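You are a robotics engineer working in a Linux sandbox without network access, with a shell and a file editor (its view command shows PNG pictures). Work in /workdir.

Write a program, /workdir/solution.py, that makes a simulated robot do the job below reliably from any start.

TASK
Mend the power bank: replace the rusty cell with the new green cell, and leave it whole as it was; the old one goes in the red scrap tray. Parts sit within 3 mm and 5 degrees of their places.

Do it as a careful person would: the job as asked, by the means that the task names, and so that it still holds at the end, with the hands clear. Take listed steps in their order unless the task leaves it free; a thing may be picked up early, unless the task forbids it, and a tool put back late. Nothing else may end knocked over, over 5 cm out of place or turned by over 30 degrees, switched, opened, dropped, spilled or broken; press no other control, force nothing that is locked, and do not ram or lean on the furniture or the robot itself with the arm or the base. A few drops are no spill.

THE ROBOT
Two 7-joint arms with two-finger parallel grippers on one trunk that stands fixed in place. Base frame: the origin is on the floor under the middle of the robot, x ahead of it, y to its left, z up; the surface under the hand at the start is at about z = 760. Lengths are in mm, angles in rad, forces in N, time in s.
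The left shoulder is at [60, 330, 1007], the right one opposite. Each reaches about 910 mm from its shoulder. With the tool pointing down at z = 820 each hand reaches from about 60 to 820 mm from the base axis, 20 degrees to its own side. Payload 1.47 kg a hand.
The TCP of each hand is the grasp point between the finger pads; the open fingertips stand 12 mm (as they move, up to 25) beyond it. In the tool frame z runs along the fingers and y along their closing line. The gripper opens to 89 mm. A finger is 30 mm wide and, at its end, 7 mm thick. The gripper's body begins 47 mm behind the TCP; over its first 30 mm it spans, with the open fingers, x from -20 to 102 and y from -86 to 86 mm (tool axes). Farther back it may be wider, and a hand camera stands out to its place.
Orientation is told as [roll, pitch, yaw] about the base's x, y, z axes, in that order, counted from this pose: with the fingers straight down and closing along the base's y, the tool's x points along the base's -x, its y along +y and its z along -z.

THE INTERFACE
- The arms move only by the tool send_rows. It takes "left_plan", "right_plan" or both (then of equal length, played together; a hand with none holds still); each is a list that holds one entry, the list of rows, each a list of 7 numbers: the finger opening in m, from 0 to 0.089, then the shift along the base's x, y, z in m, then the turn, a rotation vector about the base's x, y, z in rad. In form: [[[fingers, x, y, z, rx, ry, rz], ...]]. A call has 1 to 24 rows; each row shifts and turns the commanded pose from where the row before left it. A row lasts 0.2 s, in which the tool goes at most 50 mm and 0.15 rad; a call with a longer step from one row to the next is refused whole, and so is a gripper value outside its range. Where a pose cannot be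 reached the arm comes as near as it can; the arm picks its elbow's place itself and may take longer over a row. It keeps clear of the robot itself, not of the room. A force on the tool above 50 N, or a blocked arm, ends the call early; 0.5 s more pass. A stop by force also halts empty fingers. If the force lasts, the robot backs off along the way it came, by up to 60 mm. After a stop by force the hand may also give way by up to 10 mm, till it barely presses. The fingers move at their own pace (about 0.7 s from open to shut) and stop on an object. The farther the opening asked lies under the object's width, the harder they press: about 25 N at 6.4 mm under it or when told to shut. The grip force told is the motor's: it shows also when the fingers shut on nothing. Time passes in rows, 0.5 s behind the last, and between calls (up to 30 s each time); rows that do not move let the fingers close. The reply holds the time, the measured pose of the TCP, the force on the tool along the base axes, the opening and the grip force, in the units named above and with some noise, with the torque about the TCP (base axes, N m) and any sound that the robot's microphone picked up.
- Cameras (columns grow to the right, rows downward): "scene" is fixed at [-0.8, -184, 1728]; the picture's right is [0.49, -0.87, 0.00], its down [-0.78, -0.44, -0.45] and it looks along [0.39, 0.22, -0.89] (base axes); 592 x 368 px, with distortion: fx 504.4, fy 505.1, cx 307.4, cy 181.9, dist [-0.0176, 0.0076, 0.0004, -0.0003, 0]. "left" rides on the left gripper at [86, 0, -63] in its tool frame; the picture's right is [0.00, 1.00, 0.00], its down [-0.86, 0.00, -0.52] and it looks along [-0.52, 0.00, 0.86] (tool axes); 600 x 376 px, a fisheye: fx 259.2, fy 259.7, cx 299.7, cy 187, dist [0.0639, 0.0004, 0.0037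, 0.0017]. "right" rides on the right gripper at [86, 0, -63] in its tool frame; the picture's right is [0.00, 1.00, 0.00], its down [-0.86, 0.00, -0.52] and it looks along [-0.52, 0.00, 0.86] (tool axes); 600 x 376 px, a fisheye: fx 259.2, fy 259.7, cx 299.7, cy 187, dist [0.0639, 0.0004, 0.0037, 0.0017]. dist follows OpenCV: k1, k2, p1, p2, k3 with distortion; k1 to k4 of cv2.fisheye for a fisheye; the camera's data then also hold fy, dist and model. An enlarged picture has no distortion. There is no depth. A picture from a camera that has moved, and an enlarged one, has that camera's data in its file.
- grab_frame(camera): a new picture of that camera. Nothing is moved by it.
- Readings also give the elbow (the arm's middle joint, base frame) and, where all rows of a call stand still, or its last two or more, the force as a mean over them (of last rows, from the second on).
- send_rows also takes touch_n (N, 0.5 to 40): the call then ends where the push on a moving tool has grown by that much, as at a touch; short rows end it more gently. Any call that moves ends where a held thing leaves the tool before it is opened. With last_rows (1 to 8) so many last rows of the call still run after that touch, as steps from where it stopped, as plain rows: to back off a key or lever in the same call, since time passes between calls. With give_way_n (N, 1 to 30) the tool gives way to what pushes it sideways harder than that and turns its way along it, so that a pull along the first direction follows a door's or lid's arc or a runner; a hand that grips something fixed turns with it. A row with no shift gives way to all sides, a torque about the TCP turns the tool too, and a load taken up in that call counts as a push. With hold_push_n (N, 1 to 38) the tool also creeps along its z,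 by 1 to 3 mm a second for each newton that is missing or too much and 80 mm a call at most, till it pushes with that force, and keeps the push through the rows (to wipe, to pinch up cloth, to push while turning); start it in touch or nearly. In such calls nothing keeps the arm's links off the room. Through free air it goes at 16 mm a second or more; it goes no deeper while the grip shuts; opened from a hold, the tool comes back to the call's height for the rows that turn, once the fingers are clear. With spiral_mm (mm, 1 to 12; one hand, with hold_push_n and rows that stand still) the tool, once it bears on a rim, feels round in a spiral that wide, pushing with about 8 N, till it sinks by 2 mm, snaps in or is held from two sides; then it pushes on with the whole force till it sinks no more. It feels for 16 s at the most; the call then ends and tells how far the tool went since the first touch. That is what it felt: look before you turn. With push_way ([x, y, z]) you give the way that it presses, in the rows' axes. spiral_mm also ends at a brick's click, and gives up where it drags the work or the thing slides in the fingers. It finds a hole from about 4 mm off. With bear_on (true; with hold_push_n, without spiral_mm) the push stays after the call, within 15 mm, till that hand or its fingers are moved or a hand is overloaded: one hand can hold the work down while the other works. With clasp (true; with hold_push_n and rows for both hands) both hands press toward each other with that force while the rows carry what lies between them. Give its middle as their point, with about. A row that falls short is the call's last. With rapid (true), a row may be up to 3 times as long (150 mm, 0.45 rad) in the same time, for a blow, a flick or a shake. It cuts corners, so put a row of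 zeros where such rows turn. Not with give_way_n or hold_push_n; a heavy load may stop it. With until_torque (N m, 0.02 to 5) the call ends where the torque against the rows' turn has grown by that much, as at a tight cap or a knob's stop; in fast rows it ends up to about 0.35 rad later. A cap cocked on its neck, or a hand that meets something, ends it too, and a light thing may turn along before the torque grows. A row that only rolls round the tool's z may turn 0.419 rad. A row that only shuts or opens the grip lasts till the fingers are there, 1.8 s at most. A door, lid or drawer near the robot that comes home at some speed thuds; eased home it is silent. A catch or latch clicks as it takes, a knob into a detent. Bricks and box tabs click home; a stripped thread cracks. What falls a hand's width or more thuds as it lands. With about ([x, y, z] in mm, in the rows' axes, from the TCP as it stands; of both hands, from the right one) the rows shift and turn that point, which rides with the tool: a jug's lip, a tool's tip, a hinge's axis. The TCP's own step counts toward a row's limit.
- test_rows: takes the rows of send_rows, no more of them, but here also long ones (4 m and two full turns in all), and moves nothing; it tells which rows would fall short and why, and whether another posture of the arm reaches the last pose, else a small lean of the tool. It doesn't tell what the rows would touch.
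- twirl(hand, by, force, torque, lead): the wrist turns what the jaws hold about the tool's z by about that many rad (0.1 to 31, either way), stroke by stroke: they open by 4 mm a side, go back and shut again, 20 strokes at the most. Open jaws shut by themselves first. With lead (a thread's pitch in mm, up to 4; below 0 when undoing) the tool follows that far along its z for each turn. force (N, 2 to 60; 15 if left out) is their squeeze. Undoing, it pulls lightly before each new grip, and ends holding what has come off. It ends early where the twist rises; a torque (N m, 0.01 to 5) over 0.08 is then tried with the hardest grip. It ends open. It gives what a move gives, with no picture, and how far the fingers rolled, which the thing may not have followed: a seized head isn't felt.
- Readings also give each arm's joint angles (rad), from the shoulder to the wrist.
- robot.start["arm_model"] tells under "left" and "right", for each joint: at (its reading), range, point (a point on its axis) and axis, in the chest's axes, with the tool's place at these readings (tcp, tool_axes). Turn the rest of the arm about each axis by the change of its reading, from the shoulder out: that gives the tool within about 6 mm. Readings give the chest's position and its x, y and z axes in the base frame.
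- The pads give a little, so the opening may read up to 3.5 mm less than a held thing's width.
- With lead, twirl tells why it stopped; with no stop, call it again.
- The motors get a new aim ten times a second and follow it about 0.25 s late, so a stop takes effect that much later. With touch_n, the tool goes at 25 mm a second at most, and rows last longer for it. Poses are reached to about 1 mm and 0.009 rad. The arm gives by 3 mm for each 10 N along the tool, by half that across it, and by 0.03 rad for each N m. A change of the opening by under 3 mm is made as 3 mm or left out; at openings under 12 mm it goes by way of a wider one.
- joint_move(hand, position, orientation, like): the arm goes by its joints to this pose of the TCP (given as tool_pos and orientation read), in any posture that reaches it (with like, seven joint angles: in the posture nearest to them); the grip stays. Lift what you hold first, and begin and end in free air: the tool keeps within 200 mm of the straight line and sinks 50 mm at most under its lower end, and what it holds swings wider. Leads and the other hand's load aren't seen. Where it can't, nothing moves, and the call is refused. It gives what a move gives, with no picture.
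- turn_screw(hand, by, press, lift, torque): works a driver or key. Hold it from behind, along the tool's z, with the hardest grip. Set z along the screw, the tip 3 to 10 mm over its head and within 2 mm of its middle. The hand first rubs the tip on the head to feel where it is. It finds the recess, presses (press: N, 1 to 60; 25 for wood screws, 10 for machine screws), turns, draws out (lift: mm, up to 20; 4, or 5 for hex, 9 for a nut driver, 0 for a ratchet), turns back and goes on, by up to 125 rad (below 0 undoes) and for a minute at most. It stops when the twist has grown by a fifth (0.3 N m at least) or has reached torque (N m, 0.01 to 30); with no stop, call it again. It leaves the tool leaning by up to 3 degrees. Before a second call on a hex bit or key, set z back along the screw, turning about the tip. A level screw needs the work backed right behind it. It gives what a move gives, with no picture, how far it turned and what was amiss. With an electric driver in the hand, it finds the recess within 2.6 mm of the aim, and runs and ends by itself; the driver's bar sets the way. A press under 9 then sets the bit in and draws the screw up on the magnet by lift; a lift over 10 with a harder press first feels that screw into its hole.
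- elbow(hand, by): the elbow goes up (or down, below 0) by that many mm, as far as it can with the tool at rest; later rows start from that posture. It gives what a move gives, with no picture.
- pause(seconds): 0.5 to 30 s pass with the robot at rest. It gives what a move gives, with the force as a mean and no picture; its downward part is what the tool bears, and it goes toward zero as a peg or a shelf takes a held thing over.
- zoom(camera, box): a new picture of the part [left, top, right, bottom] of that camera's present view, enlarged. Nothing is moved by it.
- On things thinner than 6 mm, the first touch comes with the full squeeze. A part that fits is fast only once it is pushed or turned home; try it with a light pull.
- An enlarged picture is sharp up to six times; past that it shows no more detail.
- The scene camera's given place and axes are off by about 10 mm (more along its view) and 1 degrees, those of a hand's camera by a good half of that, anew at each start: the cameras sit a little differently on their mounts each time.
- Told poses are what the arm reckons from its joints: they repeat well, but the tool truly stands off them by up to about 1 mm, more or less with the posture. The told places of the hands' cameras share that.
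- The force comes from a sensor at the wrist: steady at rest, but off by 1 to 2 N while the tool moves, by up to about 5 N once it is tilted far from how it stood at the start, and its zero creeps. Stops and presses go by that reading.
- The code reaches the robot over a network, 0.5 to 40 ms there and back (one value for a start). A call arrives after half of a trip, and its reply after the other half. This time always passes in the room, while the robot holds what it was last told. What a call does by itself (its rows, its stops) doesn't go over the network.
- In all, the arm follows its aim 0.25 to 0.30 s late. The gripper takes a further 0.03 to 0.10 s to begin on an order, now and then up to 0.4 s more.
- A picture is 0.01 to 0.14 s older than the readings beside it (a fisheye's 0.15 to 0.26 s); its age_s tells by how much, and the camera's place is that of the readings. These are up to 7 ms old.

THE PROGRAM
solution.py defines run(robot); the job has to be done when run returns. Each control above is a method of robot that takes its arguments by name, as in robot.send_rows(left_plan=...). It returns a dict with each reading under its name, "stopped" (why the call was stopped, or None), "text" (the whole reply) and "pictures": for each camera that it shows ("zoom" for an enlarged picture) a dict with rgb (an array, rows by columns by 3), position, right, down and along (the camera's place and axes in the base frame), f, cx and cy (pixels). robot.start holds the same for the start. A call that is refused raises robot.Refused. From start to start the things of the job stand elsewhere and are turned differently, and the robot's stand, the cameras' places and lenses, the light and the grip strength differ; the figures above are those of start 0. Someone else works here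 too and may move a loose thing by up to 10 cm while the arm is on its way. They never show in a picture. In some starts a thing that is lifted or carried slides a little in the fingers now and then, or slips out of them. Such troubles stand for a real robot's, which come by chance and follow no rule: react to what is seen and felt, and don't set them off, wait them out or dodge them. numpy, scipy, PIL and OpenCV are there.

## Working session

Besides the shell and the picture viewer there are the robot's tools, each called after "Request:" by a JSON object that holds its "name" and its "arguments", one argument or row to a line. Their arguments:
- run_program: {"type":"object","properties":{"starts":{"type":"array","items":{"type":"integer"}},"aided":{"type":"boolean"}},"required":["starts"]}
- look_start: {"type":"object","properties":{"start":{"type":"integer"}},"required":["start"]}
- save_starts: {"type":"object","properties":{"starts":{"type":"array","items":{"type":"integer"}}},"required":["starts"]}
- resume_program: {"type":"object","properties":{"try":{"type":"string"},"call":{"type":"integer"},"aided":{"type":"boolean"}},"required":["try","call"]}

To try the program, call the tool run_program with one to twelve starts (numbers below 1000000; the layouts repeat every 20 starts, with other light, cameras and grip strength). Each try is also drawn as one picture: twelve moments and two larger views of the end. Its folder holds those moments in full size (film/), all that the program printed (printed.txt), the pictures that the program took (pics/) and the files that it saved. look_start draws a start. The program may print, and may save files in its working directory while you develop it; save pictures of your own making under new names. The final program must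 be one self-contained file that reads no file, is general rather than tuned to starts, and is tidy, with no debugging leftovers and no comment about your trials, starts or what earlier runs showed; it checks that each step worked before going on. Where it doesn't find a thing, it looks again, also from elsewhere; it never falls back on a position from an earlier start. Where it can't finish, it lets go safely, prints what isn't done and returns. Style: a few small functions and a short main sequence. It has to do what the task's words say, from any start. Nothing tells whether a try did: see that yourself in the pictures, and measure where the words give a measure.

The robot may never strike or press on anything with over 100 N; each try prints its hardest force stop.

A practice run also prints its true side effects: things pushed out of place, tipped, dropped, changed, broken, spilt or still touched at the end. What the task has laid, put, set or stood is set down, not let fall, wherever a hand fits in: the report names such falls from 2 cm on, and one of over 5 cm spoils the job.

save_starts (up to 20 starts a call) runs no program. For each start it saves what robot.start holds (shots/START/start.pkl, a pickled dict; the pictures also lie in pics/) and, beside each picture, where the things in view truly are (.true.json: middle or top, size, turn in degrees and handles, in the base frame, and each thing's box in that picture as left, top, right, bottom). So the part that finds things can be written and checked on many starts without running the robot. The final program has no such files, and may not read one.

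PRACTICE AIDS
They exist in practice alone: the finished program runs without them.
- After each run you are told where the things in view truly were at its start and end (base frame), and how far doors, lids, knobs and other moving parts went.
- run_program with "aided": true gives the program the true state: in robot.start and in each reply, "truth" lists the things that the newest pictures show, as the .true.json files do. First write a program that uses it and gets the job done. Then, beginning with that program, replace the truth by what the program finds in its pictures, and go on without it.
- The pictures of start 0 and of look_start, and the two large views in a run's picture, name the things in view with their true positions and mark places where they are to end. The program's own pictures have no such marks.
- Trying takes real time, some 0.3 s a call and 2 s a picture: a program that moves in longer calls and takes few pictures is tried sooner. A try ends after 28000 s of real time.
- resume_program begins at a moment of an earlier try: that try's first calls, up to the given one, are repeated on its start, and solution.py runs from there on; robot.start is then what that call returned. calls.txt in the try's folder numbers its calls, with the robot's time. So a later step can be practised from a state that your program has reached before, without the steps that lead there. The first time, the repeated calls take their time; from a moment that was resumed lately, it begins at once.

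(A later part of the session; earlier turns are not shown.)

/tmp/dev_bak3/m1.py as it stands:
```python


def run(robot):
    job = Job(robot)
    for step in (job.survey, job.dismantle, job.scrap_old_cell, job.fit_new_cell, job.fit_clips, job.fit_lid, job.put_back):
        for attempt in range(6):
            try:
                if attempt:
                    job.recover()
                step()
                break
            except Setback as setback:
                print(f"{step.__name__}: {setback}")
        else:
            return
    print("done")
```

```bash
cd /workdir && cat dev/job.py
```

```text
# The things

@dataclass(eq=False)
class Part:
    name: str
    outlines: list
    colour: object              # what sets its edge off from the surroundings
    tint: object                # what fills it
    least_score: float
    tips: float = 0             # height of the fingertips over its underside in a grip
    seat: object = None         # its pose in the case
    ends: object = None         # what tells its ends apart

    @property
    def size(self):
        return np.ptp(self.outlines[0], axis=0)

    def width_in(self, hold):
        """Its width between the fingers."""
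        return self.size[np.argmax(np.abs(hold[:2, 1]))]

    def grasp(self, along=0, yaw=0):
        return frame(z=self.tips + fingertips(self.width_in(frame(yaw=yaw))), yaw=yaw) @ frame(along)

    def holds(self):
        """Ways to grip it: by the middle, crosswise, and with the fingers flush with either end."""
        length, width = self.size[:2]
        return [self.grasp(side * min(abs(extent / 2 - 15) + 2, 30), yaw) for side in (0, 1, -1)
                for yaw, extent, gap in ((0, length, width), (np.pi / 2, width, length)) if gap < 70]


BANK = Part("power bank", [slab(111.2, 57.2, 5.6, 30.3)], pale, pale, 0.7, 13.4)
CASE = Part("case", [slab(112, 58, 6, 0, 10)], blue, blue, 0.4, 2, ends=by_terminals)
LID = Part("lid", [slab(111.2, 57.2, 5.6, 20.3)], pale, pale, 0.7, 3.4, frame(z=10))
CLIPS = [Part(name, [slab(12, 49, 2, 6), slab(12, 49, 2, 0, 6)], pale, pale, 0.7, 0.8, frame(post, 0, 21.5))
         for name, post in (("middle clip", 6), ("end clip", -36))]
NEW_CELL = Part("new cell", [rod(64.5, 9.1)], green_or_crimson, green, 0.33, 4, ends=by_collar)
OLD_CELL = Part("rusty cell", [rod(64.5, 9.1)], red, red, 0.4, 4)
TRAY = Part("scrap tray", [slab(130, 85, 9, 2, 24)], red, red, 0.4)

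CELL_SEATS = frame(-15, 14.5, 2.6), frame(-15, -14.5, 2.6)
ALONG, FLAT, RAISED, PITCHED = (0,), (0, 1, 3), (0, 1, 2, 3), (0, 1, 2, 3, 4)

TABLETOP = frame(z=TABLE), np.arange(180, 900, 1.5), np.arange(-850, 500, 1.5)
LOOKOUTS = [frame(330, -140, 1100), frame(400, -400, 1100, -0.9), frame(300, 20, 1100), frame(400, -200, 1100, 1.57)]
LEFT_REST = frame(280, 480, 1100, np.pi / 2)
VICE = frame(16, 0, -7.5, pitch=np.pi / 2)
HAND_SHAPE = [(x, side * y, z) for side in (-1, 1) for x, y, z in [
    (-112, 18, 58), (-112, 18, 95), (-60, 18, 100), (58, 18, 82), (15, 45, -25), (-15, 45, -25), (15, 72, 45),
    (-15, 72, 45), *[(x, y, z) for x, y in ((-40, 16), (-20, 40), (20, 40), (40, 16)) for z in (100, 160, 220, 280)]]]
PARKING = (-160, 0), (-120, -95), (-200, -95), (-20, -95), (-290, 0), (-290, -95), (-120, -175), (-200, -175)
CARRY = 40.0
RIM = 10.0


def fingertips(opening):
    return np.interp(opening, [0, 18, 30, 45, 58, 70, 89], [24.5, 25.2, 24.9, 23.3, 21.4, 18.8, 12])


def corners(part, pose, margin=6):
    low, high = part.outlines[0].min(0) - margin, part.outlines[0].max(0) + margin
    return carry(pose, [(x, y, z) for x in (low[0], high[0]) for y in (low[1], high[1]) for z in (low[2], high[2])])


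def over(case, pose):
    return bool(np.all(np.abs(between(case, pose)[:2, 3]) < [58, 31]))


def measure(shot, part, pose, free=FLAT):
    """The part's exact pose if the picture shows it within some millimetres of the given one, else None."""
    score, pose = max((fit(shot, outline, part.colour, pose, free, reaches) for outline in part.outlines
                       for reaches in ((3, 2, 1.5), (10, 5, 2.5, 1.5))), key=lambda result: result[0])
    xs, ys, zs = part.outlines[0].T
    inside = plan_view(shot, pose @ frame(z=zs.mean()), *[np.linspace(-0.8, 0.8, 9) * v.max() for v in (xs, ys)])[0]
    if score < part.least_score or (part is not CASE and np.median(part.tint(inside)) < 0.12):
        return None
    return part.ends(shot, pose) if part.ends else pose


def spot(shot, part, plane, xs, ys, free=FLAT):
    poses = [measure(shot, part, guess, free) for guess in guesses(shot, part, plane, xs, ys)]
    return [pose for pose in poses if pose is not None]


def lying_on(shot, case, part):
    """Poses of such parts that sit in the case or lie on top of it."""
    span = np.arange(-100, 100, 1.0)
    poses = [] if part.seat is None else [measure(shot, part, way @ part.seat, RAISED) for way in (case, case @ FLIP)]
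    poses += spot(shot, part, case @ frame(z=10 if part is LID else 20), span, span, RAISED)
    return [pose for pose in poses if pose is not None and over(case, pose)]


def contents(shot, case, seat):
    """The cell that lies in a seat, by its colour, or None."""
    rgb = plan_view(shot, case @ seat @ frame(z=17), np.arange(-24, 17, 2), [-4, -2, 0, 2, 4])[0]
    return NEW_CELL if np.median(green(rgb)) > 0.15 else OLD_CELL if np.median(red(rgb)) > 0.12 else None


class Leaflet:
    """The leaning leaflet and the space behind it, which the hands keep out of."""

    def __init__(self, shot, tray):
        rgb, grid = plan_view(shot, *TABLETOP)
        white = (pale(rgb) > 0.22) & (grid[..., 0] > tray[0, 3])
        sheets = blobs(white, grid)
        if not sheets:
            raise Setback("the leaflet is not in sight")
        self.foot = np.median([sheets[0][sheets[0][:, 1] == y, 0].min() for y in np.unique(sheets[0][:, 1])])
        margin = (white & (np.abs(grid[..., 0] - self.foot) < 25)).astype(np.uint8)
        self.edge = blobs(cv2.morphologyEx(margin, cv2.MORPH_CLOSE, np.ones((1, 5))), grid)[0][:, 1].min()

    def distance(self, points):
        x, y, z = np.transpose(points)
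        return np.max([self.edge - y, 0.89 * (self.foot + 0.5 * (z - TABLE) - x), z - TABLE - 270], 0).min()

    def hides(self, shot, pose):
        return self.distance(np.linspace(shot.camera[:3, 3], pose[:3, 3], 80)) < -15


# Looking and handling

class Worker(Rig):
    def __init__(self, robot):
        super().__init__(robot)
        self.lens = lens = robot.start["pictures"]["right"]
        axes = self.right.pose[:3, :3].T @ np.c_[lens["right"], lens["down"], lens["along"]]
        self.mount = frame(-86, 0, 63, *Rotation.from_matrix(axes).as_euler("xyz")[::-1])
        self.leaflet, self.fast, self.origins = None, [], {}

    def view(self, points=None):
        """A picture from the right hand, enlarged round the points if there are any."""
        self.right.rest()
        camera = self.right.pose @ self.mount
        if points is None:
            return Shot(self.call("grab_frame", camera="right")["pictures"]["right"], camera)
        at = pixels(self.lens, carry(np.linalg.inv(camera), points))
        box = np.clip([*at.min(0) - 20, *at.max(0) + 20], [0, 0, 60, 60], [539, 315, 599, 375])
        return Shot(self.call("zoom", camera="right", box=[int(v) for v in box])["pictures"]["zoom"], camera)

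    def sightings(self, shot, part):
        """Where the picture shows such a part lying loose, on the table or on top of the open case."""
        poses = [pose for pose in spot(shot, part, *TABLETOP) if not (self.leaflet and self.leaflet.hides(shot, pose))]
        if CASE not in self.places or part in (BANK, CASE, TRAY):
            return poses
        case = self.places[CASE]
        filled = [case @ seat for seat in (*CELL_SEATS, *[fast.seat for fast in self.fast])]
        return [pose for pose in poses if not over(case, pose)] + [
            pose for pose in lying_on(shot, case, part) if not any(near(pose, seat, 7) for seat in filled)]

    def find(self, part):
        """Looks for a part: from where the hand is, from higher up, then from the lookouts."""
        higher = frame(z=max(0, 980 - self.right.pose[2, 3])) @ self.right.pose
        for lookout in (self.right.pose, higher, *LOOKOUTS):
            self.travel(lookout)
            poses = self.sightings(self.view(), part)
            if poses:
                last = self.places.get(part, poses[0])
                pose = min(poses, key=lambda pose: np.linalg.norm(pose[:3, 3] - last[:3, 3]))
                self.places[part] = pose if part.ends else aligned(pose, last)
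                return self.places[part]
        raise Setback(f"the {part.name} is nowhere to be seen")

    def calibrate(self, bank):
        """Finds how the camera sits on the hand from views of the closed bank."""
        views, pose, span = [], bank, np.arange(-110, 110, 1.0)
        for x, y, z, yaw in ((-90, -60, 230, 1.57), (70, -30, 230, 1.57), (0, -10, 130, 1.57), (-10, -30, 140, 3.14),
                             (0, -20, 130, 4.71)):
            goal = frame(bank[0, 3] + x, bank[1, 3] + y, TABLE + z, yaw)
            while self.clearance(goal) < 20:
                goal = frame(y=-10) @ goal
            self.travel(goal)
            shot = self.view(corners(BANK, pose, 20))
            seen = [measure(shot, BANK, pose, RAISED), *spot(shot, BANK, pose, span, span, RAISED)]
            pose = next((pose for pose in seen if pose is not None), None)
            if pose is None:
                raise Setback("the power bank is not where it was")
            views.append((tangents(shot, carry(pose, BANK.outlines[0]), pale, 2), shot.camera))

        def unpack(v):
            return frame(*v[:3], *v[3:6] / 100), bank @ frame(v[6], v[7], 0, v[8] / 50)

        def misfit(v):
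            shift, pose = unpack(v)
            return np.concatenate([gaps(planes, camera @ shift, pose, BANK.outlines[0]) for planes, camera in views])

        values = np.zeros(9)
        for scale in (5, 1, 0.3):
            values = least_squares(misfit, values, loss="cauchy", f_scale=scale).x
        if np.percentile(np.abs(misfit(values)), 85) > 1.5:
            raise Setback("the views of the power bank do not agree")
        shift, self.places[BANK] = unpack(values)
        self.mount = self.mount @ shift

    def clearance(self, *hands):
        return min(self.leaflet.distance(carry(hand, HAND_SHAPE)) for hand in hands) if self.leaflet else np.inf

    def travel(self, goal):
        """Rises, goes over to the goal, round the leaflet if need be, and sinks onto it."""
        start, load = self.right.pose, self.right.load
        if near(start, goal, 15, 0.1):
            stops = [goal]
        else:
            height = max(start[2, 3], goal[2, 3], TABLE + CARRY + (load.grasp()[2, 3] if load else 35))
            start, above = [frame(z=height - pose[2, 3]) @ pose for pose in (start, goal)]
            way = [frame(*start[:3, 3] * (1 - t) + above[:3, 3] * t, heading(start) + self.right.turn_to(goal) * t)
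                   for t in np.linspace(0, 1, 30)]
            stops = [start, above, goal]
            if self.clearance(*way) < np.clip(self.clearance(way[0], way[-1]) - 1, 0, 20):
                corner = self.leaflet.foot - 100, self.leaflet.edge - 160, height
                stops[1:1] = frame(*corner, heading(start)), frame(*corner, heading(goal))
        for stop in stops:
            if not near(self.right.pose, stop, 2, 0.02):
                self.right.swing(stop)

    def best_hold(self, hold, *poses):
        """The hold or its half turn, whichever suits the wrist and the leaflet better with the part at these poses."""
        def ease(candidate):
            hands = [pose @ candidate for pose in poses]
            strain = max(0, *[abs(self.right.twist(hand) - np.pi) - np.pi + 0.6 for hand in hands])
            clear = self.clearance(*hands, *[frame(z=40) @ hand for hand in hands])
            return min(clear, 25) - 100 * strain + np.sin(heading(hands[0])) - 0.02 * abs(self.right.turn_to(hands[0]))
        return max(hold, hold @ FLIP, key=ease)

    def follow(self, part, hover):
        """Hovers over a part, wherever it has got to, and measures it. Returns the picture."""
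        for _ in range(6):
            pose = self.places[part] if part in self.places else self.find(part)
            self.travel(hover(pose))
            shot = self.view(corners(part, pose))
            seen = measure(shot, part, pose, RAISED if part is CASE or pose[2, 3] > TABLE + 5 else FLAT)
            if seen is None:
                self.find(part)
                continue
            self.places[part] = seen
            if near(hover(seen), self.right.pose, 8, 0.15):
                return shot
        raise Setback(f"the {part.name} could not be made out")

    def occupied(self, part, pose, length, width):
        """Whether another part is known to reach into such a rectangle of the table."""
        return any(cv2.rotatedRectangleIntersection(patch(pose, length, width), patch(place, *other.size[:2]))[0]
                   for other, place in self.places.items() if other is not part)

    def seize(self, part, pose, hand):
        """Grips a part with the hand at the given pose. Returns False if something is in the way of the fingers."""
        turn = frame(yaw=heading(between(pose, hand)))
        width = part.width_in(turn)
        self.right.open(width + np.clip(width / 2.5, 7, 13))
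        self.right.move(hand @ frame(z=32))
        self.right.settle(hand @ frame(z=28))
        if self.right.feel(hand, 3) > 3.5:
            self.right.move(hand @ frame(z=42))
            return False
        self.right.grip(part, pose)
        x, _, z = between(turn, self.right.hold)[:3, 3]
        self.right.hold = turn @ frame(x, 0, z)
        self.origins.setdefault(part, pose)
        return True

    def take(self, part, *bound_for):
        """Grips a loose part by its middle. One that is hemmed in is taken another way, to be set down in the open."""
        def choice(pose):
            return min(holds, key=lambda k: self.occupied(part, pose @ holds[k], 33, part.width_in(holds[k]) + 30))

        def hand(pose):
            return pose @ self.best_hold(holds[choice(pose)], pose, *bound_for)

        holds, self.right.opening = dict(enumerate(part.holds())), 70
        while holds and not self.right.load:
            self.follow(part, lambda pose: hand(pose) @ frame(z=42))
            pose = self.places[part]
            tried = choice(pose)
            if self.seize(part, pose, hand(pose)) and tried == 0:
                return
            del holds[tried]
        raise Setback(f"the {part.name} was hemmed in")

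    def check_hold(self):
        """Looks at the load and takes over the hold that the camera sees, unless it has slid too far."""
        part = self.right.load
        free, slack = (PITCHED, 10) if part is BANK else ((0, 2, 4), 11) if part is LID else (ALONG, 1.8)
        shot = self.view(corners(part, self.places[part]))
        seen = measure(shot, part, self.places[part], free)
        if seen is None or not near(seen, self.places[part], slack, 0.3):
            raise Setback(f"the {part.name} has slid in the fingers")
        self.right.hold, self.places[part] = between(seen, self.right.pose), seen
        return shot

    def lower(self, pose, floor=TABLE):
        """Lowers the load until it touches. Returns how far above the floor that was."""
        bottom = carry(pose, self.right.load.outlines[0] * [1, 0, 0])[:, 2].min()
        self.travel(frame(z=floor + 12 - bottom) @ pose @ self.right.hold)
        return self.right.feel(frame(z=floor - 12 - bottom) @ pose @ self.right.hold) - 12

    def put(self, *places):
        """Sets the load down at the first of the places that is free."""
        part = self.right.load
        for place in places:
            if self.lower(place) < 5.5:
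                break
        self.right.release()
        self.places[part] = level(self.places[part])


# The job

class Job(Worker):
    def __init__(self, robot):
        super().__init__(robot)
        self.bench = self.stance = None

    def park(self):
        part, turn = self.right.load, frame(yaw=heading(self.right.hold))
        spots = [aligned(self.bench @ frame(x, y) @ turn, self.places[part]) for x, y in ((0, 0), *PARKING)]
        free = [spot for spot in spots[1:] if not self.occupied(part, spot, *part.size[:2] + 45)]
        self.put(*(spots[:1] + free if part in (BANK, CASE) else free)[:2])

    def tip_over(self):
        """Sets a clip down so steeply that it tips onto its next side."""
        part, spot = self.right.load, self.bench @ frame(-330, -40)
        self.travel(spot @ frame(z=42, pitch=1.22))
        self.right.feel(spot @ frame(z=16, pitch=1.22))
        self.right.release()
        self.places[part] = level(self.places[part])

    def survey(self):
        self.left.move(frame(320, self.left.pose[1, 3] + 60, 1100))
        self.left.swing(LEFT_REST)
        self.travel(frame(330, -200, 1100, -0.3))
        self.travel(LOOKOUTS[0])
        picture, hand = self.view().picture, self.right.pose
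        tray = self.find(TRAY)
        self.leaflet = Leaflet(Shot(picture, hand @ self.mount), tray)
        self.calibrate(self.find(BANK))
        self.leaflet = Leaflet(Shot(picture, hand @ self.mount), tray)
        self.travel(LOOKOUTS[0])
        cell = self.find(NEW_CELL)
        x, y = self.leaflet.foot - 70, self.leaflet.edge - 240
        self.bench = frame(x, min(y, cell[1, 3] - 120) if cell[0, 3] < x + 150 else y, TABLE, np.pi / 2)

    def clamp(self):
        """Holds the load up, end on to the left hand, which then grips the case below the seam."""
        part, turn = self.right.load, frame(yaw=heading(self.right.hold))
        tilted = frame(z=42) @ self.bench @ frame(pitch=-0.45)
        self.stance = self.bench @ turn @ (frame() if part is BANK else between(self.places[CASE], self.stance))
        self.travel(tilted @ turn @ self.right.hold)
        self.left.opening = 76
        self.left.swing(frame(y=280, z=220) @ self.bench)
        self.left.move(tilted @ VICE @ frame(z=100))
        if part is BANK:
            self.check_hold()
            self.travel(tilted @ turn @ self.right.hold)
        case = self.places[part] @ turn
        self.left.move(case @ VICE @ frame(z=70))
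        if self.left.feel(case @ VICE, 4) > 6:
            raise Setback("the left hand could not get round the case")
        self.left.grip(CASE, case)

    def withdraw_left(self):
        if not near(self.left.pose, LEFT_REST, 50):
            self.left.open(76)
            if self.left.pose[2, 3] < TABLE + 70:
                self.left.rise(100, 20)
            self.left.move(frame(y=280, z=220) @ self.bench)
            self.left.swing(LEFT_REST)

    def draw_off(self):
        """Pulls the lid or a clip off the clamped case and sets it down."""
        start, self.heard = self.right.pose, ""
        self.right.rise(20, 1)
        if "pop" not in self.heard and self.right.read("force")[2] < -3:
            self.right.move(start, 3)
            self.right.release()
            raise Setback("a snap fit does not come off")
        if self.right.load is BANK:
            self.right.load, self.right.hold = LID, between(LID.seat, self.right.hold)
        if self.right.load is LID:
            self.places.pop(BANK, None)
            self.right.rise(12)
        self.park()

    def take_case(self, case):
        """Grips the open case by the end that it is headed away from."""
        if not self.seize(CASE, case, case @ CASE.grasp(-30)):
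            raise Setback("something is in the way round the case")

    def look_at_case(self):
        """The open case's pose and a picture of it, whether it lies on the table or is clamped."""
        if not self.left.load:
            return self.inspect()
        case = self.places[CASE]
        self.travel(case @ frame(-10, 0, 85))
        shot = self.view(corners(BANK, case @ frame(z=-5), 12))
        seen = measure(shot, CASE, case, PITCHED)
        if seen is not None and not near(aligned(seen, case), case, 4, 0.1):
            case = aligned(seen, case)
            self.left.hold = between(case, self.left.pose)
        return case, shot

    def dismantle(self):
        self.fast = []
        if BANK in self.places and "pop" not in self.heard:
            self.unclamp(self.places.get(CASE))
            self.take(BANK)
            self.clamp()
            self.draw_off()
        self.places.pop(BANK, None)
        for _ in range(8):
            case, shot = self.look_at_case()
            found = [(part, pose) for part in (LID, *CLIPS[::-1]) for pose in lying_on(shot, case, part)]
            if not found:
                return self.unclamp(case)
            part, pose = found[0]
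            along = between(case, pose)[0, 3]
            if not self.left.load:
                self.travel(case @ FLIP @ CASE.grasp(-30) @ frame(z=50))
                self.take_case(case @ FLIP)
                self.clamp()
                self.right.release()
            elif part in CLIPS and -39 < along < -33:
                self.unclamp(case)      # too far from the left hand's grip to be pulled: turn the case round
            else:
                part = CLIPS[int(abs(along) > 21)] if part in CLIPS else part
                hand = aligned(pose, case) @ part.grasp() @ frame(z=-2 * (part in CLIPS))
                if self.seize(part, aligned(pose, self.stance), hand):
                    self.draw_off()
        raise Setback("the case is not clear yet")

    def unclamp(self, case):
        """Takes the case from the left hand, if it is there, and sets it down."""
        if self.left.load:
            self.take_case(case)
            self.left.open(76)
            self.left.rise(100, 20)
            self.park()
            self.withdraw_left()

    def inspect(self):
        """Measures the open case from above. Returns its pose and the picture."""
        shot = self.follow(CASE, lambda case: case @ self.best_hold(frame(z=35), case) @ frame(25, 0, 40))
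        return level(self.places[CASE]), shot

    def reach_in(self, hand):
        """Sinks between the posts until the fingers touch the rim, feeling along the case for the gap."""
        goal = frame(z=TABLE + RIM + fingertips(18) - 1.5 - hand[2, 3]) @ hand
        self.travel(goal @ frame(z=32))
        for shift in (0, 1, -1, 2, -2):
            self.right.settle(goal @ frame(shift, 0, 23))
            if self.right.feel(goal @ frame(shift)) < 4:
                return
            self.right.move(goal @ frame(shift, 0, 23))
        raise Setback("the fingers do not go in between the posts")

    def over_tray(self, tray):
        """Where a cell is laid in the tray, leaning with the hand if the tray is far."""
        reach, bearing = self.right.from_shoulder(tray)
        lean = frame(*tray[:3, 3], bearing, -np.clip((reach - 640) / 300, 0, 0.4))
        return lean @ frame(yaw=heading(aligned(tray, frame(yaw=-np.pi / 2))) - bearing) @ frame(12)

    def look_in_tray(self):
        """Whether the rusty cell lies in the tray."""
        shot = self.follow(TRAY, lambda tray: frame(z=CARRY) @ self.over_tray(tray) @ OLD_CELL.grasp())
        floor = plan_view(shot, self.places[TRAY] @ frame(z=14), np.arange(-58, 58), np.arange(-36, 36))[0]
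        return np.sum(rusty(floor) > 0.25) > 200

    def scrap_old_cell(self):
        self.right.opening = 22
        case, shot = self.inspect()
        seats = [case @ seat for seat in CELL_SEATS if contents(shot, case, seat) is OLD_CELL]
        if seats:
            cell = aligned(seats[0], frame(yaw=-np.pi / 2))
            self.reach_in(cell)
            self.right.grip(OLD_CELL, cell)
            self.right.rise(24, 6)
        elif self.look_in_tray():
            return
        else:
            self.find(OLD_CELL)
            self.take(OLD_CELL)
        self.right.hold = frame(yaw=heading(self.right.hold)) @ self.right.hold
        self.look_in_tray()
        self.lower(self.over_tray(self.places[TRAY]), TABLE + 4)
        self.right.release(8)
        if not self.look_in_tray():
            raise Setback("the rusty cell is not in the tray")

    def bring(self, part, seat):
        """Fetches a part and carries it to above its seat."""
        case = self.places[CASE]
        self.take(part, seat)
        lift = frame(z=TABLE + CARRY - seat[2, 3])
        self.travel(frame(90) @ lift @ seat @ self.right.hold)
        seen = measure(self.view(corners(CASE, case)), CASE, case, RAISED)
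        if seen is None or not near(level(aligned(seen, case)), level(case), 3.5, 0.06):
            raise Setback("the case has been moved")
        shot = self.check_hold()
        if part in CLIPS and not top_is_up(shot, aligned(self.places[part], self.right.pose)):
            self.tip_over()
            raise Setback(f"the {part.name} did not lie top up")
        self.travel(lift @ seat @ self.right.hold)

    def fit_new_cell(self):
        for _ in range(3):
            case, shot = self.inspect()
            empty = [case @ seat for seat in CELL_SEATS if contents(shot, case, seat) is not NEW_CELL]
            if not empty:
                return
            self.bring(NEW_CELL, empty[0])
            self.reach_in(empty[0] @ self.right.hold)
            self.right.open(22)
            self.right.rise(30, 8)
        raise Setback("a seat is still empty")

    def offer(self, case):
        """Lays a clip or the lid on its seat, feeling round for the place where it sinks in."""
        part = self.right.load
        for x, y in ((-0.4, 0), (-1.6, 0), (0.8, 0), (-0.4, 1.2), (-0.4, -1.2)):
            seat = aligned(case @ frame(x, y) @ part.seat, self.stance)
            if self.right.feel(seat @ frame(z=9) @ self.right.hold) < 2:
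                self.right.settle(seat @ frame(z=9) @ self.right.hold)
                self.right.press(seat @ frame(z=-3) @ self.right.hold, 3)
            if between(seat, self.places[part])[2, 3] > 3.4:
                self.check_hold()
            if between(seat, self.places[part])[2, 3] <= 3.4:
                return self.right.release()
            self.right.rise(12)
        raise Setback(f"the {part.name} does not find its seat")

    def press_home(self, part):
        """Presses on a part with shut fingers, slanting inward by as much as the arm gives outward."""
        top = level(aligned(self.places[part], self.right.pose)) @ frame(z=part.seat[2, 3] + part.outlines[0][0, 2])
        self.right.open(0)
        for force in (32, 40):
            self.right.settle(frame(2, 0, fingertips(0) + 6) @ top)
            self.right.press(frame(-10, 0, fingertips(0) - 24) @ top, force)
            self.right.rise(12, 6)
            if "snap" in self.heard:
                return self.right.rise(24)
        raise Setback(f"the {part.name} did not snap home")

    def snap_on(self, part):
        """Fits a clip or the lid, the way round that it was."""
        case, self.heard = self.inspect()[0], ""
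        self.bring(part, aligned(case @ part.seat, self.stance))
        self.offer(case)
        self.press_home(part)
        self.fast.append(part)

    def fit_clips(self):
        for clip in CLIPS:
            if clip not in self.fast:
                self.snap_on(clip)
        case, shot = self.inspect()
        for clip in CLIPS:
            seen = measure(shot, clip, case @ clip.seat, RAISED)
            if seen is None or not near(level(seen), level(case @ clip.seat), 3, 0.075):
                self.dismantle()
                raise Setback(f"the {clip.name} sat askew")

    def fit_lid(self):
        self.snap_on(LID)
        self.places = {BANK: aligned(level(self.places[CASE]), self.stance), TRAY: self.places[TRAY]}

    def put_back(self):
        home = self.origins[BANK]
        self.take(BANK, home)
        self.put(home)
        self.follow(BANK, lambda bank: bank @ self.right.hold @ frame(z=42))
        if not near(self.places[BANK], home, 20, 0.2):
            raise Setback("the power bank is not back in its place")

    def recover(self):
        """Sets down what the right hand still holds, and draws back the left hand unless it has the case."""
        if not self.left.load and self.bench is not None:
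            self.withdraw_left()
        if self.right.load:
            self.park()
        else:
            self.right.rise(30)

    def let_go(self):
        self.recover()
        self.unclamp(self.places.get(CASE))
        self.right.rise(60)
```

```bash
cd /workdir && cat dev/m1.py dev/log.py dev/x4.py dev/res.py
```

```text
def achieve(job, step):
    """Tries a step until it has worked, tidying up after each setback."""
    for attempt in range(8):
        try:
            if attempt:
                job.recover()
            step()
            return True
        except Setback as setback:
            print(f"{step.__name__}: {setback}")
    return False


def run(robot):
    job = Job(robot)
    steps = [job.survey, job.dismantle, job.scrap_old_cell, job.fit_new_cell, job.fit_clips, job.fit_lid, job.put_back]
    while steps and achieve(job, steps[0]):
        steps.pop(0)
    achieve(job, job.let_go)
    print("Not done: " + ", ".join(step.__name__ for step in steps) if steps else "The power bank is mended.")


import pickle, traceback
np.set_printoptions(precision=1, suppress=True, linewidth=200)
SHOTS, JOB = [], []
_init = Job.__init__
def init(self, robot): _init(self, robot); JOB.append(self)
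Job.__init__ = init
def brief(v):
    if isinstance(v, np.ndarray) and v.shape == (4, 4):
        return f"({v[0,3]:.1f} {v[1,3]:.1f} {v[2,3]:.1f} y{np.degrees(heading(v)):.1f} p{np.degrees(np.arcsin(np.clip(-v[2,0],-1,1))):.1f})"
    if isinstance(v, Part): return v.name
    if isinstance(v, Shot): return ""
    if isinstance(v, (float, np.floating)): return f"{v:.1f}"
    if isinstance(v, (list, tuple)): return "[" + " ".join(brief(x) for x in v) + "]"
    return "" if callable(v) or isinstance(v, np.ndarray) else str(v)[:90]
LOG = open("log.txt", "w")
CALLS = [0]
def say(*a): print(f"#{CALLS[0]}", *a, file=LOG, flush=True)
def traced(cls, name, after=lambda s: ""):
    f = getattr(cls, name)
    def g(self, *a, **k):
        try:
            r = f(self, *a, **k)
        except Exception as e:
            say(name, brief(a), "RAISED", str(e)[:150]); raise
        say(name, brief(a), "->", brief(r), after(self))
        return r
    g.__name__ = name
    setattr(cls, name, g)
def state(h): return f"{h.side[0]}{brief(h.pose)} F{h.read('force')} op{h.read('opening')}/{h.read('grip_force')}"
class Spy:
    def __init__(s, robot): s.r = robot; s.start = robot.start; s.Refused = robot.Refused
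    def __getattr__(s, n):
        def f(**k):
            r = getattr(s.r, n)(**k); CALLS[0] += 1
            if r.get("truth") and r.get("pictures"):
                say("truth", "; ".join(f"{t['name'].replace('power bank ','').replace(' cell','').replace('cell ','')} {t['centre']} {t['yaw']:.0f}/{t.get('tilt')}".replace(".0", "").replace(",", "") for t in r["truth"]
                    if "centre" in t and any(w in t["name"] for w in ("bank", "green", "rusty", "clip"))))
            if r.get("truth") and JOB and JOB[0].right.load and r.get("pictures"):
                h = JOB[0].right; key = {"power bank": "lid", "new cell": "green", "case": "case"}.get(h.load.name, h.load.name.replace("middle ", "").replace("end ", ""))
                ts = [t for t in r["truth"] if key in t["name"] and "centre" in t]
                if ts:
                    t = min(ts, key=lambda t: np.linalg.norm(t["centre"] - h.pose[:3, 3]))
                    say("inhand", h.load.name, carry(np.linalg.inv(h.pose), t["centre"]), "yaw", round((t["yaw"] - np.degrees(heading(h.pose)) + 90) % 180 - 90), "tilt", t.get("tilt"), "hold", brief(h.hold))
            extra = [l for l in r["text"].split("\n") if l and not l.startswith(("left_", "right_", "chest", "time", "left joints allow", "right joints allow", "picture")) and "as much as was asked" not in l]
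            if extra and n not in ("zoom", "grab_frame"): say("reply", r["time"], str(extra)[:200], r["right_tool_pos"])
            return r
        return f
for n in ("find", "take", "lower", "look_in_tray", "recover", "clamp", "draw_off", "snap_on", "bring",
          "dismantle", "scrap_old_cell", "fit_new_cell", "fit_clips", "put_back"): traced(Job, n)
traced(Job, "check_hold", lambda s: brief(s.right.hold))
traced(Job, "seize", lambda s: brief(s.right.hold) + f" clear {s.clearance(s.right.pose):.0f}")
traced(Job, "calibrate", lambda s: brief(s.places[BANK]))
traced(Job, "offer"); traced(Job, "tip_over")
traced(Job, "press_home", lambda s: s.heard)
traced(Job, "survey", lambda s: brief([s.leaflet.foot, s.leaflet.edge, s.bench]))
traced(Job, "travel", lambda s: f"clear {s.clearance(s.right.pose):.0f} j7 {s.right.read('joint angles')[6]} elbow {s.right.read('elbow')[2]}")
for n in ("feel", "press", "grip"): traced(Hand, n, state)
_measure, _fit, SCORES = measure, fit, []
def fit(*a):
    r = _fit(*a); SCORES.append(r[0]); return r
def measure(shot, part, pose, free=FLAT):
    SCORES.clear(); r = _measure(shot, part, pose, free)
    say("measure", brief((part, pose)), len(free), "->", brief(r), " ".join(f"{s:.2f}" for s in SCORES)); return r
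_contents = contents
def contents(shot, case, seat):
    rgb = plan_view(shot, case @ seat @ frame(z=17), np.arange(-24, 17, 2), [-4, -2, 0, 2, 4])[0]
    r = _contents(shot, case, seat); say("contents", brief(r), f"{np.median(green(rgb)):.2f} {np.median(red(rgb)):.2f}"); return r
_view = Job.view
def view(self, points=None):
    r = _view(self, points); SHOTS.append((CALLS[0], {k: v for k, v in r[0].items() if k != "rgb"}, r[1], self.right.pose)); return r
Job.view = view
_run = run
def run(robot):
    try:
        _run(Spy(robot))
    except Exception:
        say(traceback.format_exc()); print(traceback.format_exc()[-200:])
    pickle.dump(SHOTS, open("shots.pkl", "wb"))
def experiment(job):
    clip = CLIPS[0]; job.places[clip] = job.bench @ frame(-200, -95); job.mount = frame(z=-0.7) @ job.mount
    job.places[CLIPS[1]] = frame(579, -465, TABLE, np.pi / 2)
    for lean, along, pitch in [(0, -9, 68), (0, -9, 68), (0, -9, 68), (0, -9, 68), (0, -9, 72), (0, -9, 72), (0, -9, 72), (-7, -9, 63), (-7, -9, 63), (-7, -9, 63), (-7, -9, 63), (0, 0, 66), (0, 0, 66), (0, 0, 66)]:
        try:
            job.right.opening = 70
            shot = job.follow(clip, lambda pose: aligned(pose, job.bench) @ clip.grasp() @ frame(z=42))
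            pose = aligned(job.places[clip], job.bench)
            t = min([t for t in job.reply["truth"] if "clip" in t["name"]], key=lambda t: np.linalg.norm(t["centre"] - pose[:3, 3]))
            say("TRY now", t["centre"], t["yaw"], t["tilt"], "top", top_is_up(shot, pose), "seen", brief(pose), "next", lean, along, pitch)
            hand = pose @ frame(along - 15, 0, 0.4) @ frame(pitch=np.radians(lean)) @ frame(15, 0, fingertips(49))
            job.seize(clip, pose, hand)
            job.right.hold = between(pose, job.right.pose)
            spot = job.bench @ frame(-330, -40)
            job.travel(spot @ frame(z=46, pitch=np.radians(pitch)))
            job.right.feel(spot @ frame(z=16, pitch=np.radians(pitch)))
            say("TRY   held at", job.right.pose[2, 3] - TABLE, brief(job.places[clip]))
            job.right.release()
            job.places[clip] = level(job.places[clip])
        except Setback as e:
            say("TRY SETBACK", e); job.recover()
"""usage: res.py RUN CALL expfile : builds solution.py that restores the job's state at that call and runs experiment(job)"""
import sys,re,pickle,numpy as np,subprocess,glob
run,call,exp=sys.argv[1].replace('_','_start'),int(sys.argv[2]),sys.argv[3]
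exec(open('dev/base.py').read())
shots=pickle.load(open(f'runs/{run}/shots.pkl','rb'))
n,meta,cam,hand=shots[-1]; mount=between(hand,cam)
lens={k:(np.asarray(v).tolist() if not isinstance(v,str) else v) for k,v in next(s[1] for s in shots if s[1].get('model')=='fisheye').items()}
L=open(f'runs/{run}/log.txt').read()
foot,edge,bx,by=map(float,re.search(r'survey \[\] -> None \[([-\d.]+) ([-\d.]+) \(([-\d.]+) ([-\d.]+)',L).groups())
P={}
for m in re.finditer(r'#(\d+) (?:measure \[([a-z ]+) \(.*\] [34] -> |grip \[([a-z ]+) )\(([-\d.]+) ([-\d.]+) ([-\d.]+) y([-\d.]+)',L):
    if int(m[1])<=call: P[m[2] or m[3]]=[float(v) for v in m.groups()[3:]]
home=[float(v) for v in re.search(r'seize \[power bank \(([-\d.]+) ([-\d.]+) ([-\d.]+) y([-\d.]+)',L).groups()]
src=''.join(open(f'dev/{f}.py').read() for f in ('base','vis','job','m1'))
src+=f'''
def run(robot):
    robot.start = {{**robot.start, "pictures": {{"right": {lens}}}}}
    job = Job(robot)
    job.right.opening = float(job.right.read("opening")); job.left.opening = float(job.left.read("opening"))
    job.mount = np.array({mount.tolist()})
    job.leaflet = Leaflet.__new__(Leaflet); job.leaflet.foot, job.leaflet.edge = {foot}, {edge}
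    job.bench = job.stance = frame({bx}, {by}, TABLE, np.pi / 2)
    job.origins[BANK] = frame(*{home[:3]}, np.radians({home[3]}))
    known = {P}
    for part in (CASE, TRAY):
        if part.name in known: job.places[part] = frame(*known[part.name][:2], TABLE, np.radians(known[part.name][3]))
    job.places[LID] = job.bench @ frame(-160)
    experiment(job)
'''+open(exp).read()+open('dev/log.py').read()
open('solution.py','w').write(src)
```

```bash
cd /workdir && ls runs/030_start8 runs/030_start8/pics | head -80; grep -n "TRY" runs/030_start8/log.txt; cat dev/ov.py dev/rep.py dev/edit.py
```

```text
runs/030_start8:
calls.txt
film
film.png
log.txt
pics
printed.txt
shots.pkl
solution.py

runs/030_start8/pics:
219_zoom.json
219_zoom.png
223_zoom.json
223_zoom.png
244_zoom.json
244_zoom.png
263_zoom.json
263_zoom.png
266_zoom.json
266_zoom.png
287_zoom.json
287_zoom.png
289_right.json
289_right.png
295_zoom.json
295_zoom.png
316_zoom.json
316_zoom.png
318_right.json
318_right.png
321_zoom.json
321_zoom.png
342_zoom.json
342_zoom.png
344_right.json
344_right.png
348_zoom.json
348_zoom.png
367_zoom.json
367_zoom.png
369_right.json
369_right.png
374_zoom.json
374_zoom.png
395_zoom.json
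395_zoom.png
413_zoom.json
413_zoom.png
434_zoom.json
434_zoom.png
436_right.json
436_right.png
441_zoom.json
441_zoom.png
443_right.json
443_right.png
446_right.json
446_right.png
451_zoom.json
451_zoom.png
453_right.json
453_right.png
456_right.json
456_right.png
460_right.json
460_right.png
463_right.json
463_right.png
466_right.json
466_right.png
472_right.json
472_right.png
477_zoom.json
477_zoom.png
479_right.json
479_right.png
482_right.json
482_right.png
486_right.json
4:#4 TRY now [579.0, -545.0, 763.0] -90.0 0 top True seen (578.3 -544.7 760.0 y90.1 p-0.0) next 0 -9 68
10:#17 TRY   held at 33.200000000000045 (522.6 -692.4 775.7 y90.3 p68.0)
14:#24 TRY now [524.0, -693.0, 763.0] -87.0 0 top True seen (523.7 -693.0 760.0 y92.9 p-0.0) next 0 -9 68
20:#34 TRY   held at 32.10000000000002 (523.0 -693.5 775.5 y90.2 p67.8)
27:#44 TRY now [518.0, -688.0, 766.0] 91.0 90 top False seen (517.8 -687.7 760.0 y87.1 p-0.0) next 0 -9 68
33:#57 TRY   held at 31.100000000000023 (522.2 -693.7 774.0 y89.6 p67.7)
51:#71 TRY now [579.0, -465.0, 763.0] -90.0 0 top True seen (578.5 -464.3 760.0 y89.9 p-0.0) next 0 -9 68
57:#84 TRY   held at 31.700000000000045 (523.6 -693.3 774.7 y90.1 p67.7)
74:#96 TRY now [523.0, -695.0, 763.0] -93.0 0 top True seen (523.2 -695.2 760.0 y87.0 p-0.0) next 0 -9 72
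80:#109 TRY   held at 37.39999999999998 (522.7 -693.6 781.3 y90.5 p71.6)
98:#121 TRY now [524.0, -697.0, 763.0] -94.0 0 top True seen (523.3 -696.9 760.0 y86.1 p-0.0) next 0 -9 72
104:#132 TRY   held at 37.0 (524.3 -694.4 781.0 y90.2 p71.5)
121:#146 TRY now [524.0, -677.0, 766.0] 85.0 90 top False seen (524.3 -675.9 760.0 y86.3 p-0.0) next 0 -9 72
127:#159 TRY   held at 26.700000000000045 (522.4 -694.2 771.4 y89.8 p72.0)
131:#166 TRY now [524.0, -686.0, 763.0] -93.0 0 top True seen (523.4 -686.1 760.0 y88.7 p-0.0) next -7 -9 63
137:#176 TRY   held at 26.0 (522.5 -693.8 765.8 y90.0 p69.7)
141:#183 TRY now [523.0, -696.0, 763.0] -90.0 0 top True seen (522.8 -695.8 760.0 y89.9 p-0.0) next -7 -9 63
147:#196 TRY   held at 25.5 (523.9 -693.7 765.5 y90.5 p70.1)
216:#239 TRY SETBACK the middle clip is nowhere to be seen
255:#264 TRY SETBACK the middle clip is nowhere to be seen
312:#298 TRY SETBACK the middle clip is nowhere to be seen
354:#323 TRY SETBACK the middle clip is nowhere to be seen
395:#350 TRY SETBACK the middle clip is nowhere to be seen
import pickle,sys,re,os
exec(open('dev/base.py').read()); exec(open('dev/vis.py').read()); exec(open('dev/job.py').read())
def load(run):
    import glob
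    files=sorted((f for f in glob.glob(f'{run}/pics/*.png') if not os.path.basename(f).startswith('000')),key=lambda f:int(os.path.basename(f).split('_')[0]))
    shots=pickle.load(open(f'{run}/shots.pkl','rb'))
    if len(files)!=len(shots): print('picture count differs',len(files),len(shots))
    return {n:({**meta,'rgb':cv2.imread(f)[...,::-1].copy()},cam,hand) for f,(n,meta,cam,hand) in zip(files,shots)}
def draw(p,cam,pts,im=None,col=(255,255,0)):
    im=p['rgb'].copy() if im is None else im
    uv=pixels(p,carry(np.linalg.inv(cam),pts)); cv2.polylines(im,[cv2.convexHull((uv*16).astype(np.int32))],True,col,1,cv2.LINE_AA,4); return im
def grid(ims,n,size=450):
    ims=[cv2.resize(i,(size,int(size*i.shape[0]/i.shape[1])),interpolation=cv2.INTER_AREA) for i in ims]
    ims=[np.pad(i,((0,size-i.shape[0]),(0,0),(0,0))) for i in ims]
    ims+= [ims[0]*0]*(-len(ims)%n)
    cv2.imwrite('pics/m.png',np.vstack([np.hstack(ims[i:i+n]) for i in range(0,len(ims),n)])[...,::-1])
if __name__=='__main__':
    run=sys.argv[1]; S=load(run); ims=[]
    PARTS={p.name:p for p in (BANK,LID,CASE,*CLIPS,NEW_CELL,OLD_CELL,TRAY)}
    for n in map(int,sys.argv[2:]):
        p,cam,_=S[n]; im=p['rgb'].copy()
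        for l in open(f'{run}/log.txt'):
            m=re.match(rf'#{n} +measure \[([a-z ]+) \(.*-> \(([-\d.]+) ([-\d.]+) ([-\d.]+) y([-\d.]+) p([-\d.]+)',l)
            if m:
                v=list(map(float,m.groups()[1:])); draw(p,cam,carry(frame(*v[:3],*np.radians(v[3:])),PARTS[m[1]].outlines[0]),im)
        cv2.putText(im,str(n),(5,25),0,.8,(255,255,0),2); ims.append(im)
    grid(ims,min(len(ims),3) if len(ims)<7 else 4,500 if len(ims)<7 else 400)
import sys,glob,re
pat=sys.argv[2] if len(sys.argv)>2 else r"RAISED|left the tool|Error"
for run in sorted(glob.glob(f'runs/{sys.argv[1]}_*'),key=lambda r:int(r.split('start')[1])):
    print('==',run[5:]); last=None
    for l in open(run+'/log.txt'):
        if re.search(pat,l):
            n=l.split()[0]
            if 'RAISED' in l and n==last: continue
            if 'RAISED' in l: last=n
            print(l.strip().replace('; the commanded pose is now the measured one','').replace(' p-0.0','').replace(' p0.0','')[:170])
def sub(path, *pairs):
    s=open(path).read()
    for a,b in pairs:
        assert s.count(a)==1,(s.count(a),a)
        s=s.replace(a,b)
    open(path,'w').write(s)
def span(path,a,b,new):
    s=open(path).read(); i=s.index(a); j=s.index(b,i) if b else len(s)
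    open(path,'w').write(s[:i]+new+s[j:])
J,B,V='dev/job.py','dev/base.py','dev/vis.py'
```

```bash
cd /workdir && sed -n 140,185p runs/030_start8/log.txt | cut -c1-260; sed -n 33,52p runs/030_start8/log.txt | cut -c1-260
```

```text
#183 measure [middle clip (522.5 -693.8 760.0 y90.0 p-0.0)] 3 -> (522.8 -695.8 760.0 y89.9 p-0.0) 1.00 1.00 1.00 1.00
#183 TRY now [523.0, -696.0, 763.0] -90.0 0 top True seen (522.8 -695.8 760.0 y89.9 p-0.0) next -7 -9 63
#190 feel [(522.8 -707.6 784.8 y89.9 p-7.0) 3] -> -0.0 r(522.0 -708.1 784.7 y89.6 p-7.2) F[-0.2  0.   0.2] op62.4/0.1
#191 grip [middle clip (522.8 -695.8 760.0 y89.9 p-0.0)] -> None r(521.9 -708.1 784.8 y89.6 p-7.2) F[-0.3  0.   0.2] op49.1/27.3
#191 seize [middle clip (522.8 -695.8 760.0 y89.9 p-0.0) (522.8 -707.6 784.8 y89.9 p-7.0)] -> True (-12.3 -0.0 24.8 y0.0 p-0.0) clear 556
#194 travel [(523.5 -674.5 806.0 y90.0 p63.0)] -> None clear 303 j7 1.838 elbow 1095.0
#196 feel [(523.5 -674.5 776.0 y90.0 p63.0)] -> 4.2 r(522.9 -674.6 785.5 y90.4 p63.0) F[ 0.  -0.4  1. ] op49.1/27.6
#196 TRY   held at 25.5 (523.9 -693.7 765.5 y90.5 p70.1)
#201 travel [(523.9 -693.7 825.5 y90.5 p-0.0)] -> None clear 531 j7 0.705 elbow 1223.1
#203 truth case [486 -345 773] -91/0; green [472 -330 772] -91/9; green [501 -331 772] -91/9; clip [525 -692 763] 82/180; clip [523 -677 763] 88/180; lid [475 -465 770] -80/0; rusty [454 116 773] -90/9
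#203 measure [middle clip (523.9 -693.7 760.0 y90.5 p-0.0)] 3 -> None 0.34 0.38 0.38 0.39
#203 travel [(523.4 -693.2 825.8 y90.7 p0.1)] -> None clear 530 j7 0.703 elbow 1223.1
#205 truth case [486 -345 773] -91/0; green [472 -330 772] -91/9; green [501 -331 772] -91/9; clip [525 -692 763] 82/180; clip [523 -677 763] 88/180; lid [475 -465 770] -80/0; rusty [454 116 773] -90/9
#205 measure [middle clip (392.7 -399.9 760.0 y11.9 p-0.0)] 3 -> (387.5 -382.9 760.0 y6.4 p-0.0) 0.71 0.49 0.65 0.72
#205 measure [middle clip (485.5 -351.0 781.5 y-91.6 p-0.0)] 4 -> None 0.00 0.00 0.00 0.00
#205 measure [middle clip (485.9 -339.0 781.5 y88.4 p-0.0)] 4 -> None 0.00 0.00 0.00 0.00
#205 find [middle clip] -> (387.5 -382.9 760.0 y6.4 p-0.0) 
#208 travel [(387.5 -382.9 825.5 y6.4 p-0.0)] -> None clear 206 j7 2.965 elbow 1304.0
#210 truth case [486 -345 773] -91/0; green [472 -330 772] -91/9; green [501 -331 772] -91/9; clip [525 -692 763] 82/180; clip [523 -677 763] 88/180; lid [475 -465 770] -80/0; rusty [454 116 773] -90/9
#210 measure [middle clip (387.5 -382.9 760.0 y6.4 p-0.0)] 3 -> None 0.00 0.00 0.00 0.00
#210 travel [(387.4 -383.6 825.5 y6.8 p0.3)] -> None clear 206 j7 2.965 elbow 1303.0
#212 truth case [486 -345 773] -91/0; green [472 -330 772] -91/9; green [501 -331 772] -91/9; clip [525 -692 763] 82/180; clip [523 -677 763] 88/180; lid [475 -465 770] -80/0; rusty [454 116 773] -90/9
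#212 measure [middle clip (492.9 -325.0 760.0 y174.3 p-0.0)] 3 -> (494.1 -324.4 760.0 y174.2 p-0.0) 0.68 0.71 0.49 0.49
#212 measure [middle clip (485.5 -351.0 781.5 y-91.6 p-0.0)] 4 -> None 0.00 0.46 0.24 0.24
#212 measure [middle clip (485.9 -339.0 781.5 y88.4 p-0.0)] 4 -> None 0.00 0.20 0.00 0.23
#212 measure [middle clip (460.1 -415.0 780.0 y79.7 p-0.0)] 4 -> (439.4 -417.0 792.5 y81.9 p-0.0) 0.31 0.70 0.31 0.61
#212 measure [middle clip (488.6 -331.1 780.0 y-1.6 p-0.0)] 4 -> None 0.56 0.56 0.46 0.44
#213 travel [(387.4 -383.6 980.0 y6.8 p0.3)] -> None clear 232 j7 3.014 elbow 1287.0
#215 truth case [486 -345 773] -91/0; green [472 -330 772] -91/9; green [501 -331 772] -91/9; clip [525 -692 763] 82/180; clip [523 -677 763] 88/180; lid [475 -465 770] -80/0; rusty [454 116 773] -90/9
#215 measure [middle clip (823.5 163.2 760.0 y135.0 p-0.0)] 3 -> None 0.40 0.54 0.44 0.51
#215 measure [middle clip (822.4 266.4 760.0 y135.0 p-0.0)] 3 -> None 0.29 0.41 0.47 0.43
#215 measure [middle clip (485.5 -351.0 781.5 y-91.6 p-0.0)] 4 -> None 0.00 0.29 0.29 0.26
#215 measure [middle clip (485.9 -339.0 781.5 y88.4 p-0.0)] 4 -> None 0.00 0.00 0.00 0.00
#215 measure [middle clip (492.2 -327.2 780.0 y0.6 p-0.0)] 4 -> None 0.34 0.44 0.28 0.38
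#215 measure [middle clip (465.2 -325.9 780.0 y-0.6 p-0.0)] 4 -> (474.4 -318.0 767.0 y-0.6 p-0.0) 0.82 0.81 0.44 0.44
#215 find [middle clip] -> (474.4 -318.0 767.0 y-0.6 p-0.0) 
#217 travel [(474.4 -318.0 832.5 y179.4 p-0.0)] -> None clear 141 j7 -0.026 elbow 1296.8
#219 truth case [486 -345 773] -91/0; green [472 -330 772] -91/9; green [501 -331 772] -91/9; clip [525 -692 763] 82/180; clip [523 -677 763] 88/180; lid [475 -465 770] -80/0; rusty [454 116 773] -90/9
#219 measure [middle clip (474.4 -318.0 767.0 y-0.6 p-0.0)] 4 -> None 0.00 0.48 0.38 0.38
#219 travel [(473.8 -317.5 832.5 y179.3 p0.0)] -> None clear 141 j7 -0.023 elbow 1297.9
#221 truth case [486 -345 773] -91/0; green [472 -330 772] -91/9; green [501 -331 772] -91/9; lid [475 -465 770] -80/0; rusty [454 116 773] -90/9
#221 measure [middle clip (562.7 -101.3 760.0 y55.3 p-0.0)] 3 -> None 0.00 0.00 0.00 0.00
#221 measure [middle clip (205.6 164.1 760.0 y66.0 p-0.0)] 3 -> None 0.00 0.00 0.00 0.00
#221 measure [middle clip (485.5 -351.0 781.5 y-91.6 p-0.0)] 4 -> None 0.00 0.00 0.00 0.00
#221 measure [middle clip (485.9 -339.0 781.5 y88.4 p-0.0)] 4 -> None 0.00 0.00 0.00 0.23
#222 travel [(473.8 -317.5 980.0 y179.3 p0.0)] -> None clear 169 j7 0.227 elbow 1298.0
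#57 TRY   held at 31.100000000000023 (522.2 -693.7 774.0 y89.6 p67.7)
#62 travel [(522.2 -693.7 825.5 y89.6 p-0.0)] -> None clear 531 j7 0.745 elbow 1224.9
#64 truth case [486 -345 773] -91/0; green [472 -330 772] -91/9; green [501 -331 772] -91/9; clip [579 -465 763] -90/0; clip [525 -681 766] 81/90; lid [482 -495 770] -88/0; rusty [454 116 773] -90/9
#64 measure [middle clip (522.2 -693.7 760.0 y89.6 p-0.0)] 3 -> None 0.00 0.41 0.00 0.30
#64 travel [(521.8 -693.7 824.8 y89.7 p-0.2)] -> None clear 531 j7 0.747 elbow 1224.9
#66 truth case [486 -345 773] -91/0; green [472 -330 772] -91/9; green [501 -331 772] -91/9; clip [579 -465 763] -90/0; clip [525 -681 766] 81/90; lid [482 -495 770] -88/0; rusty [454 116 773] -90/9
#66 measure [middle clip (579.8 -466.0 760.0 y90.0 p-0.0)] 3 -> (579.5 -466.2 760.0 y90.0 p-0.0) 1.00 1.00 0.52 0.52
#66 measure [middle clip (185.2 -402.2 760.0 y180.0 p-0.0)] 3 -> None 0.36 0.47 0.00 0.66
#66 measure [middle clip (525.6 -676.7 760.0 y80.5 p-0.0)] 3 -> None 0.60 0.61 0.68 0.67
#66 measure [middle clip (392.2 -400.0 760.0 y180.0 p-0.0)] 3 -> None 0.54 0.53 0.00 0.46
#66 measure [middle clip (391.5 -402.2 760.0 y180.0 p-0.0)] 3 -> None 0.52 0.53 0.41 0.46
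#66 measure [middle clip (221.2 -604.8 760.0 y90.0 p-0.0)] 3 -> None 0.64 0.68 0.37 0.37
#66 measure [middle clip (485.5 -351.0 781.5 y-91.6 p-0.0)] 4 -> None 0.00 0.00 0.00 0.20
#66 measure [middle clip (485.9 -339.0 781.5 y88.4 p-0.0)] 4 -> None 0.00 0.00 0.00 0.00
#66 find [middle clip] -> (579.5 -466.2 760.0 y90.0 p-0.0) 
#69 travel [(579.5 -466.2 825.5 y90.0 p-0.0)] -> None clear 303 j7 1.199 elbow 1253.9
#71 truth case [486 -345 773] -91/0; green [472 -330 772] -91/9; green [501 -331 772] -91/9; clip [579 -465 763] -90/0; clip [525 -681 766] 81/90; lid [482 -495 770] -88/0; rusty [454 116 773] -90/9
#71 measure [middle clip (579.5 -466.2 760.0 y90.0 p-0.0)] 3 -> (578.5 -464.3 760.0 y89.9 p-0.0) 1.00 1.00 1.00 1.00
#71 TRY now [579.0, -465.0, 763.0] -90.0 0 top True seen (578.5 -464.3 760.0 y89.9 p-0.0) next 0 -9 68
#78 feel [(578.5 -473.3 783.1 y89.9 p-0.0) 3] -> -0.6 r(578.7 -472.9 782.5 y89.7 p0.4) F[0.1 0.  0.3] op62.1/0.1
```

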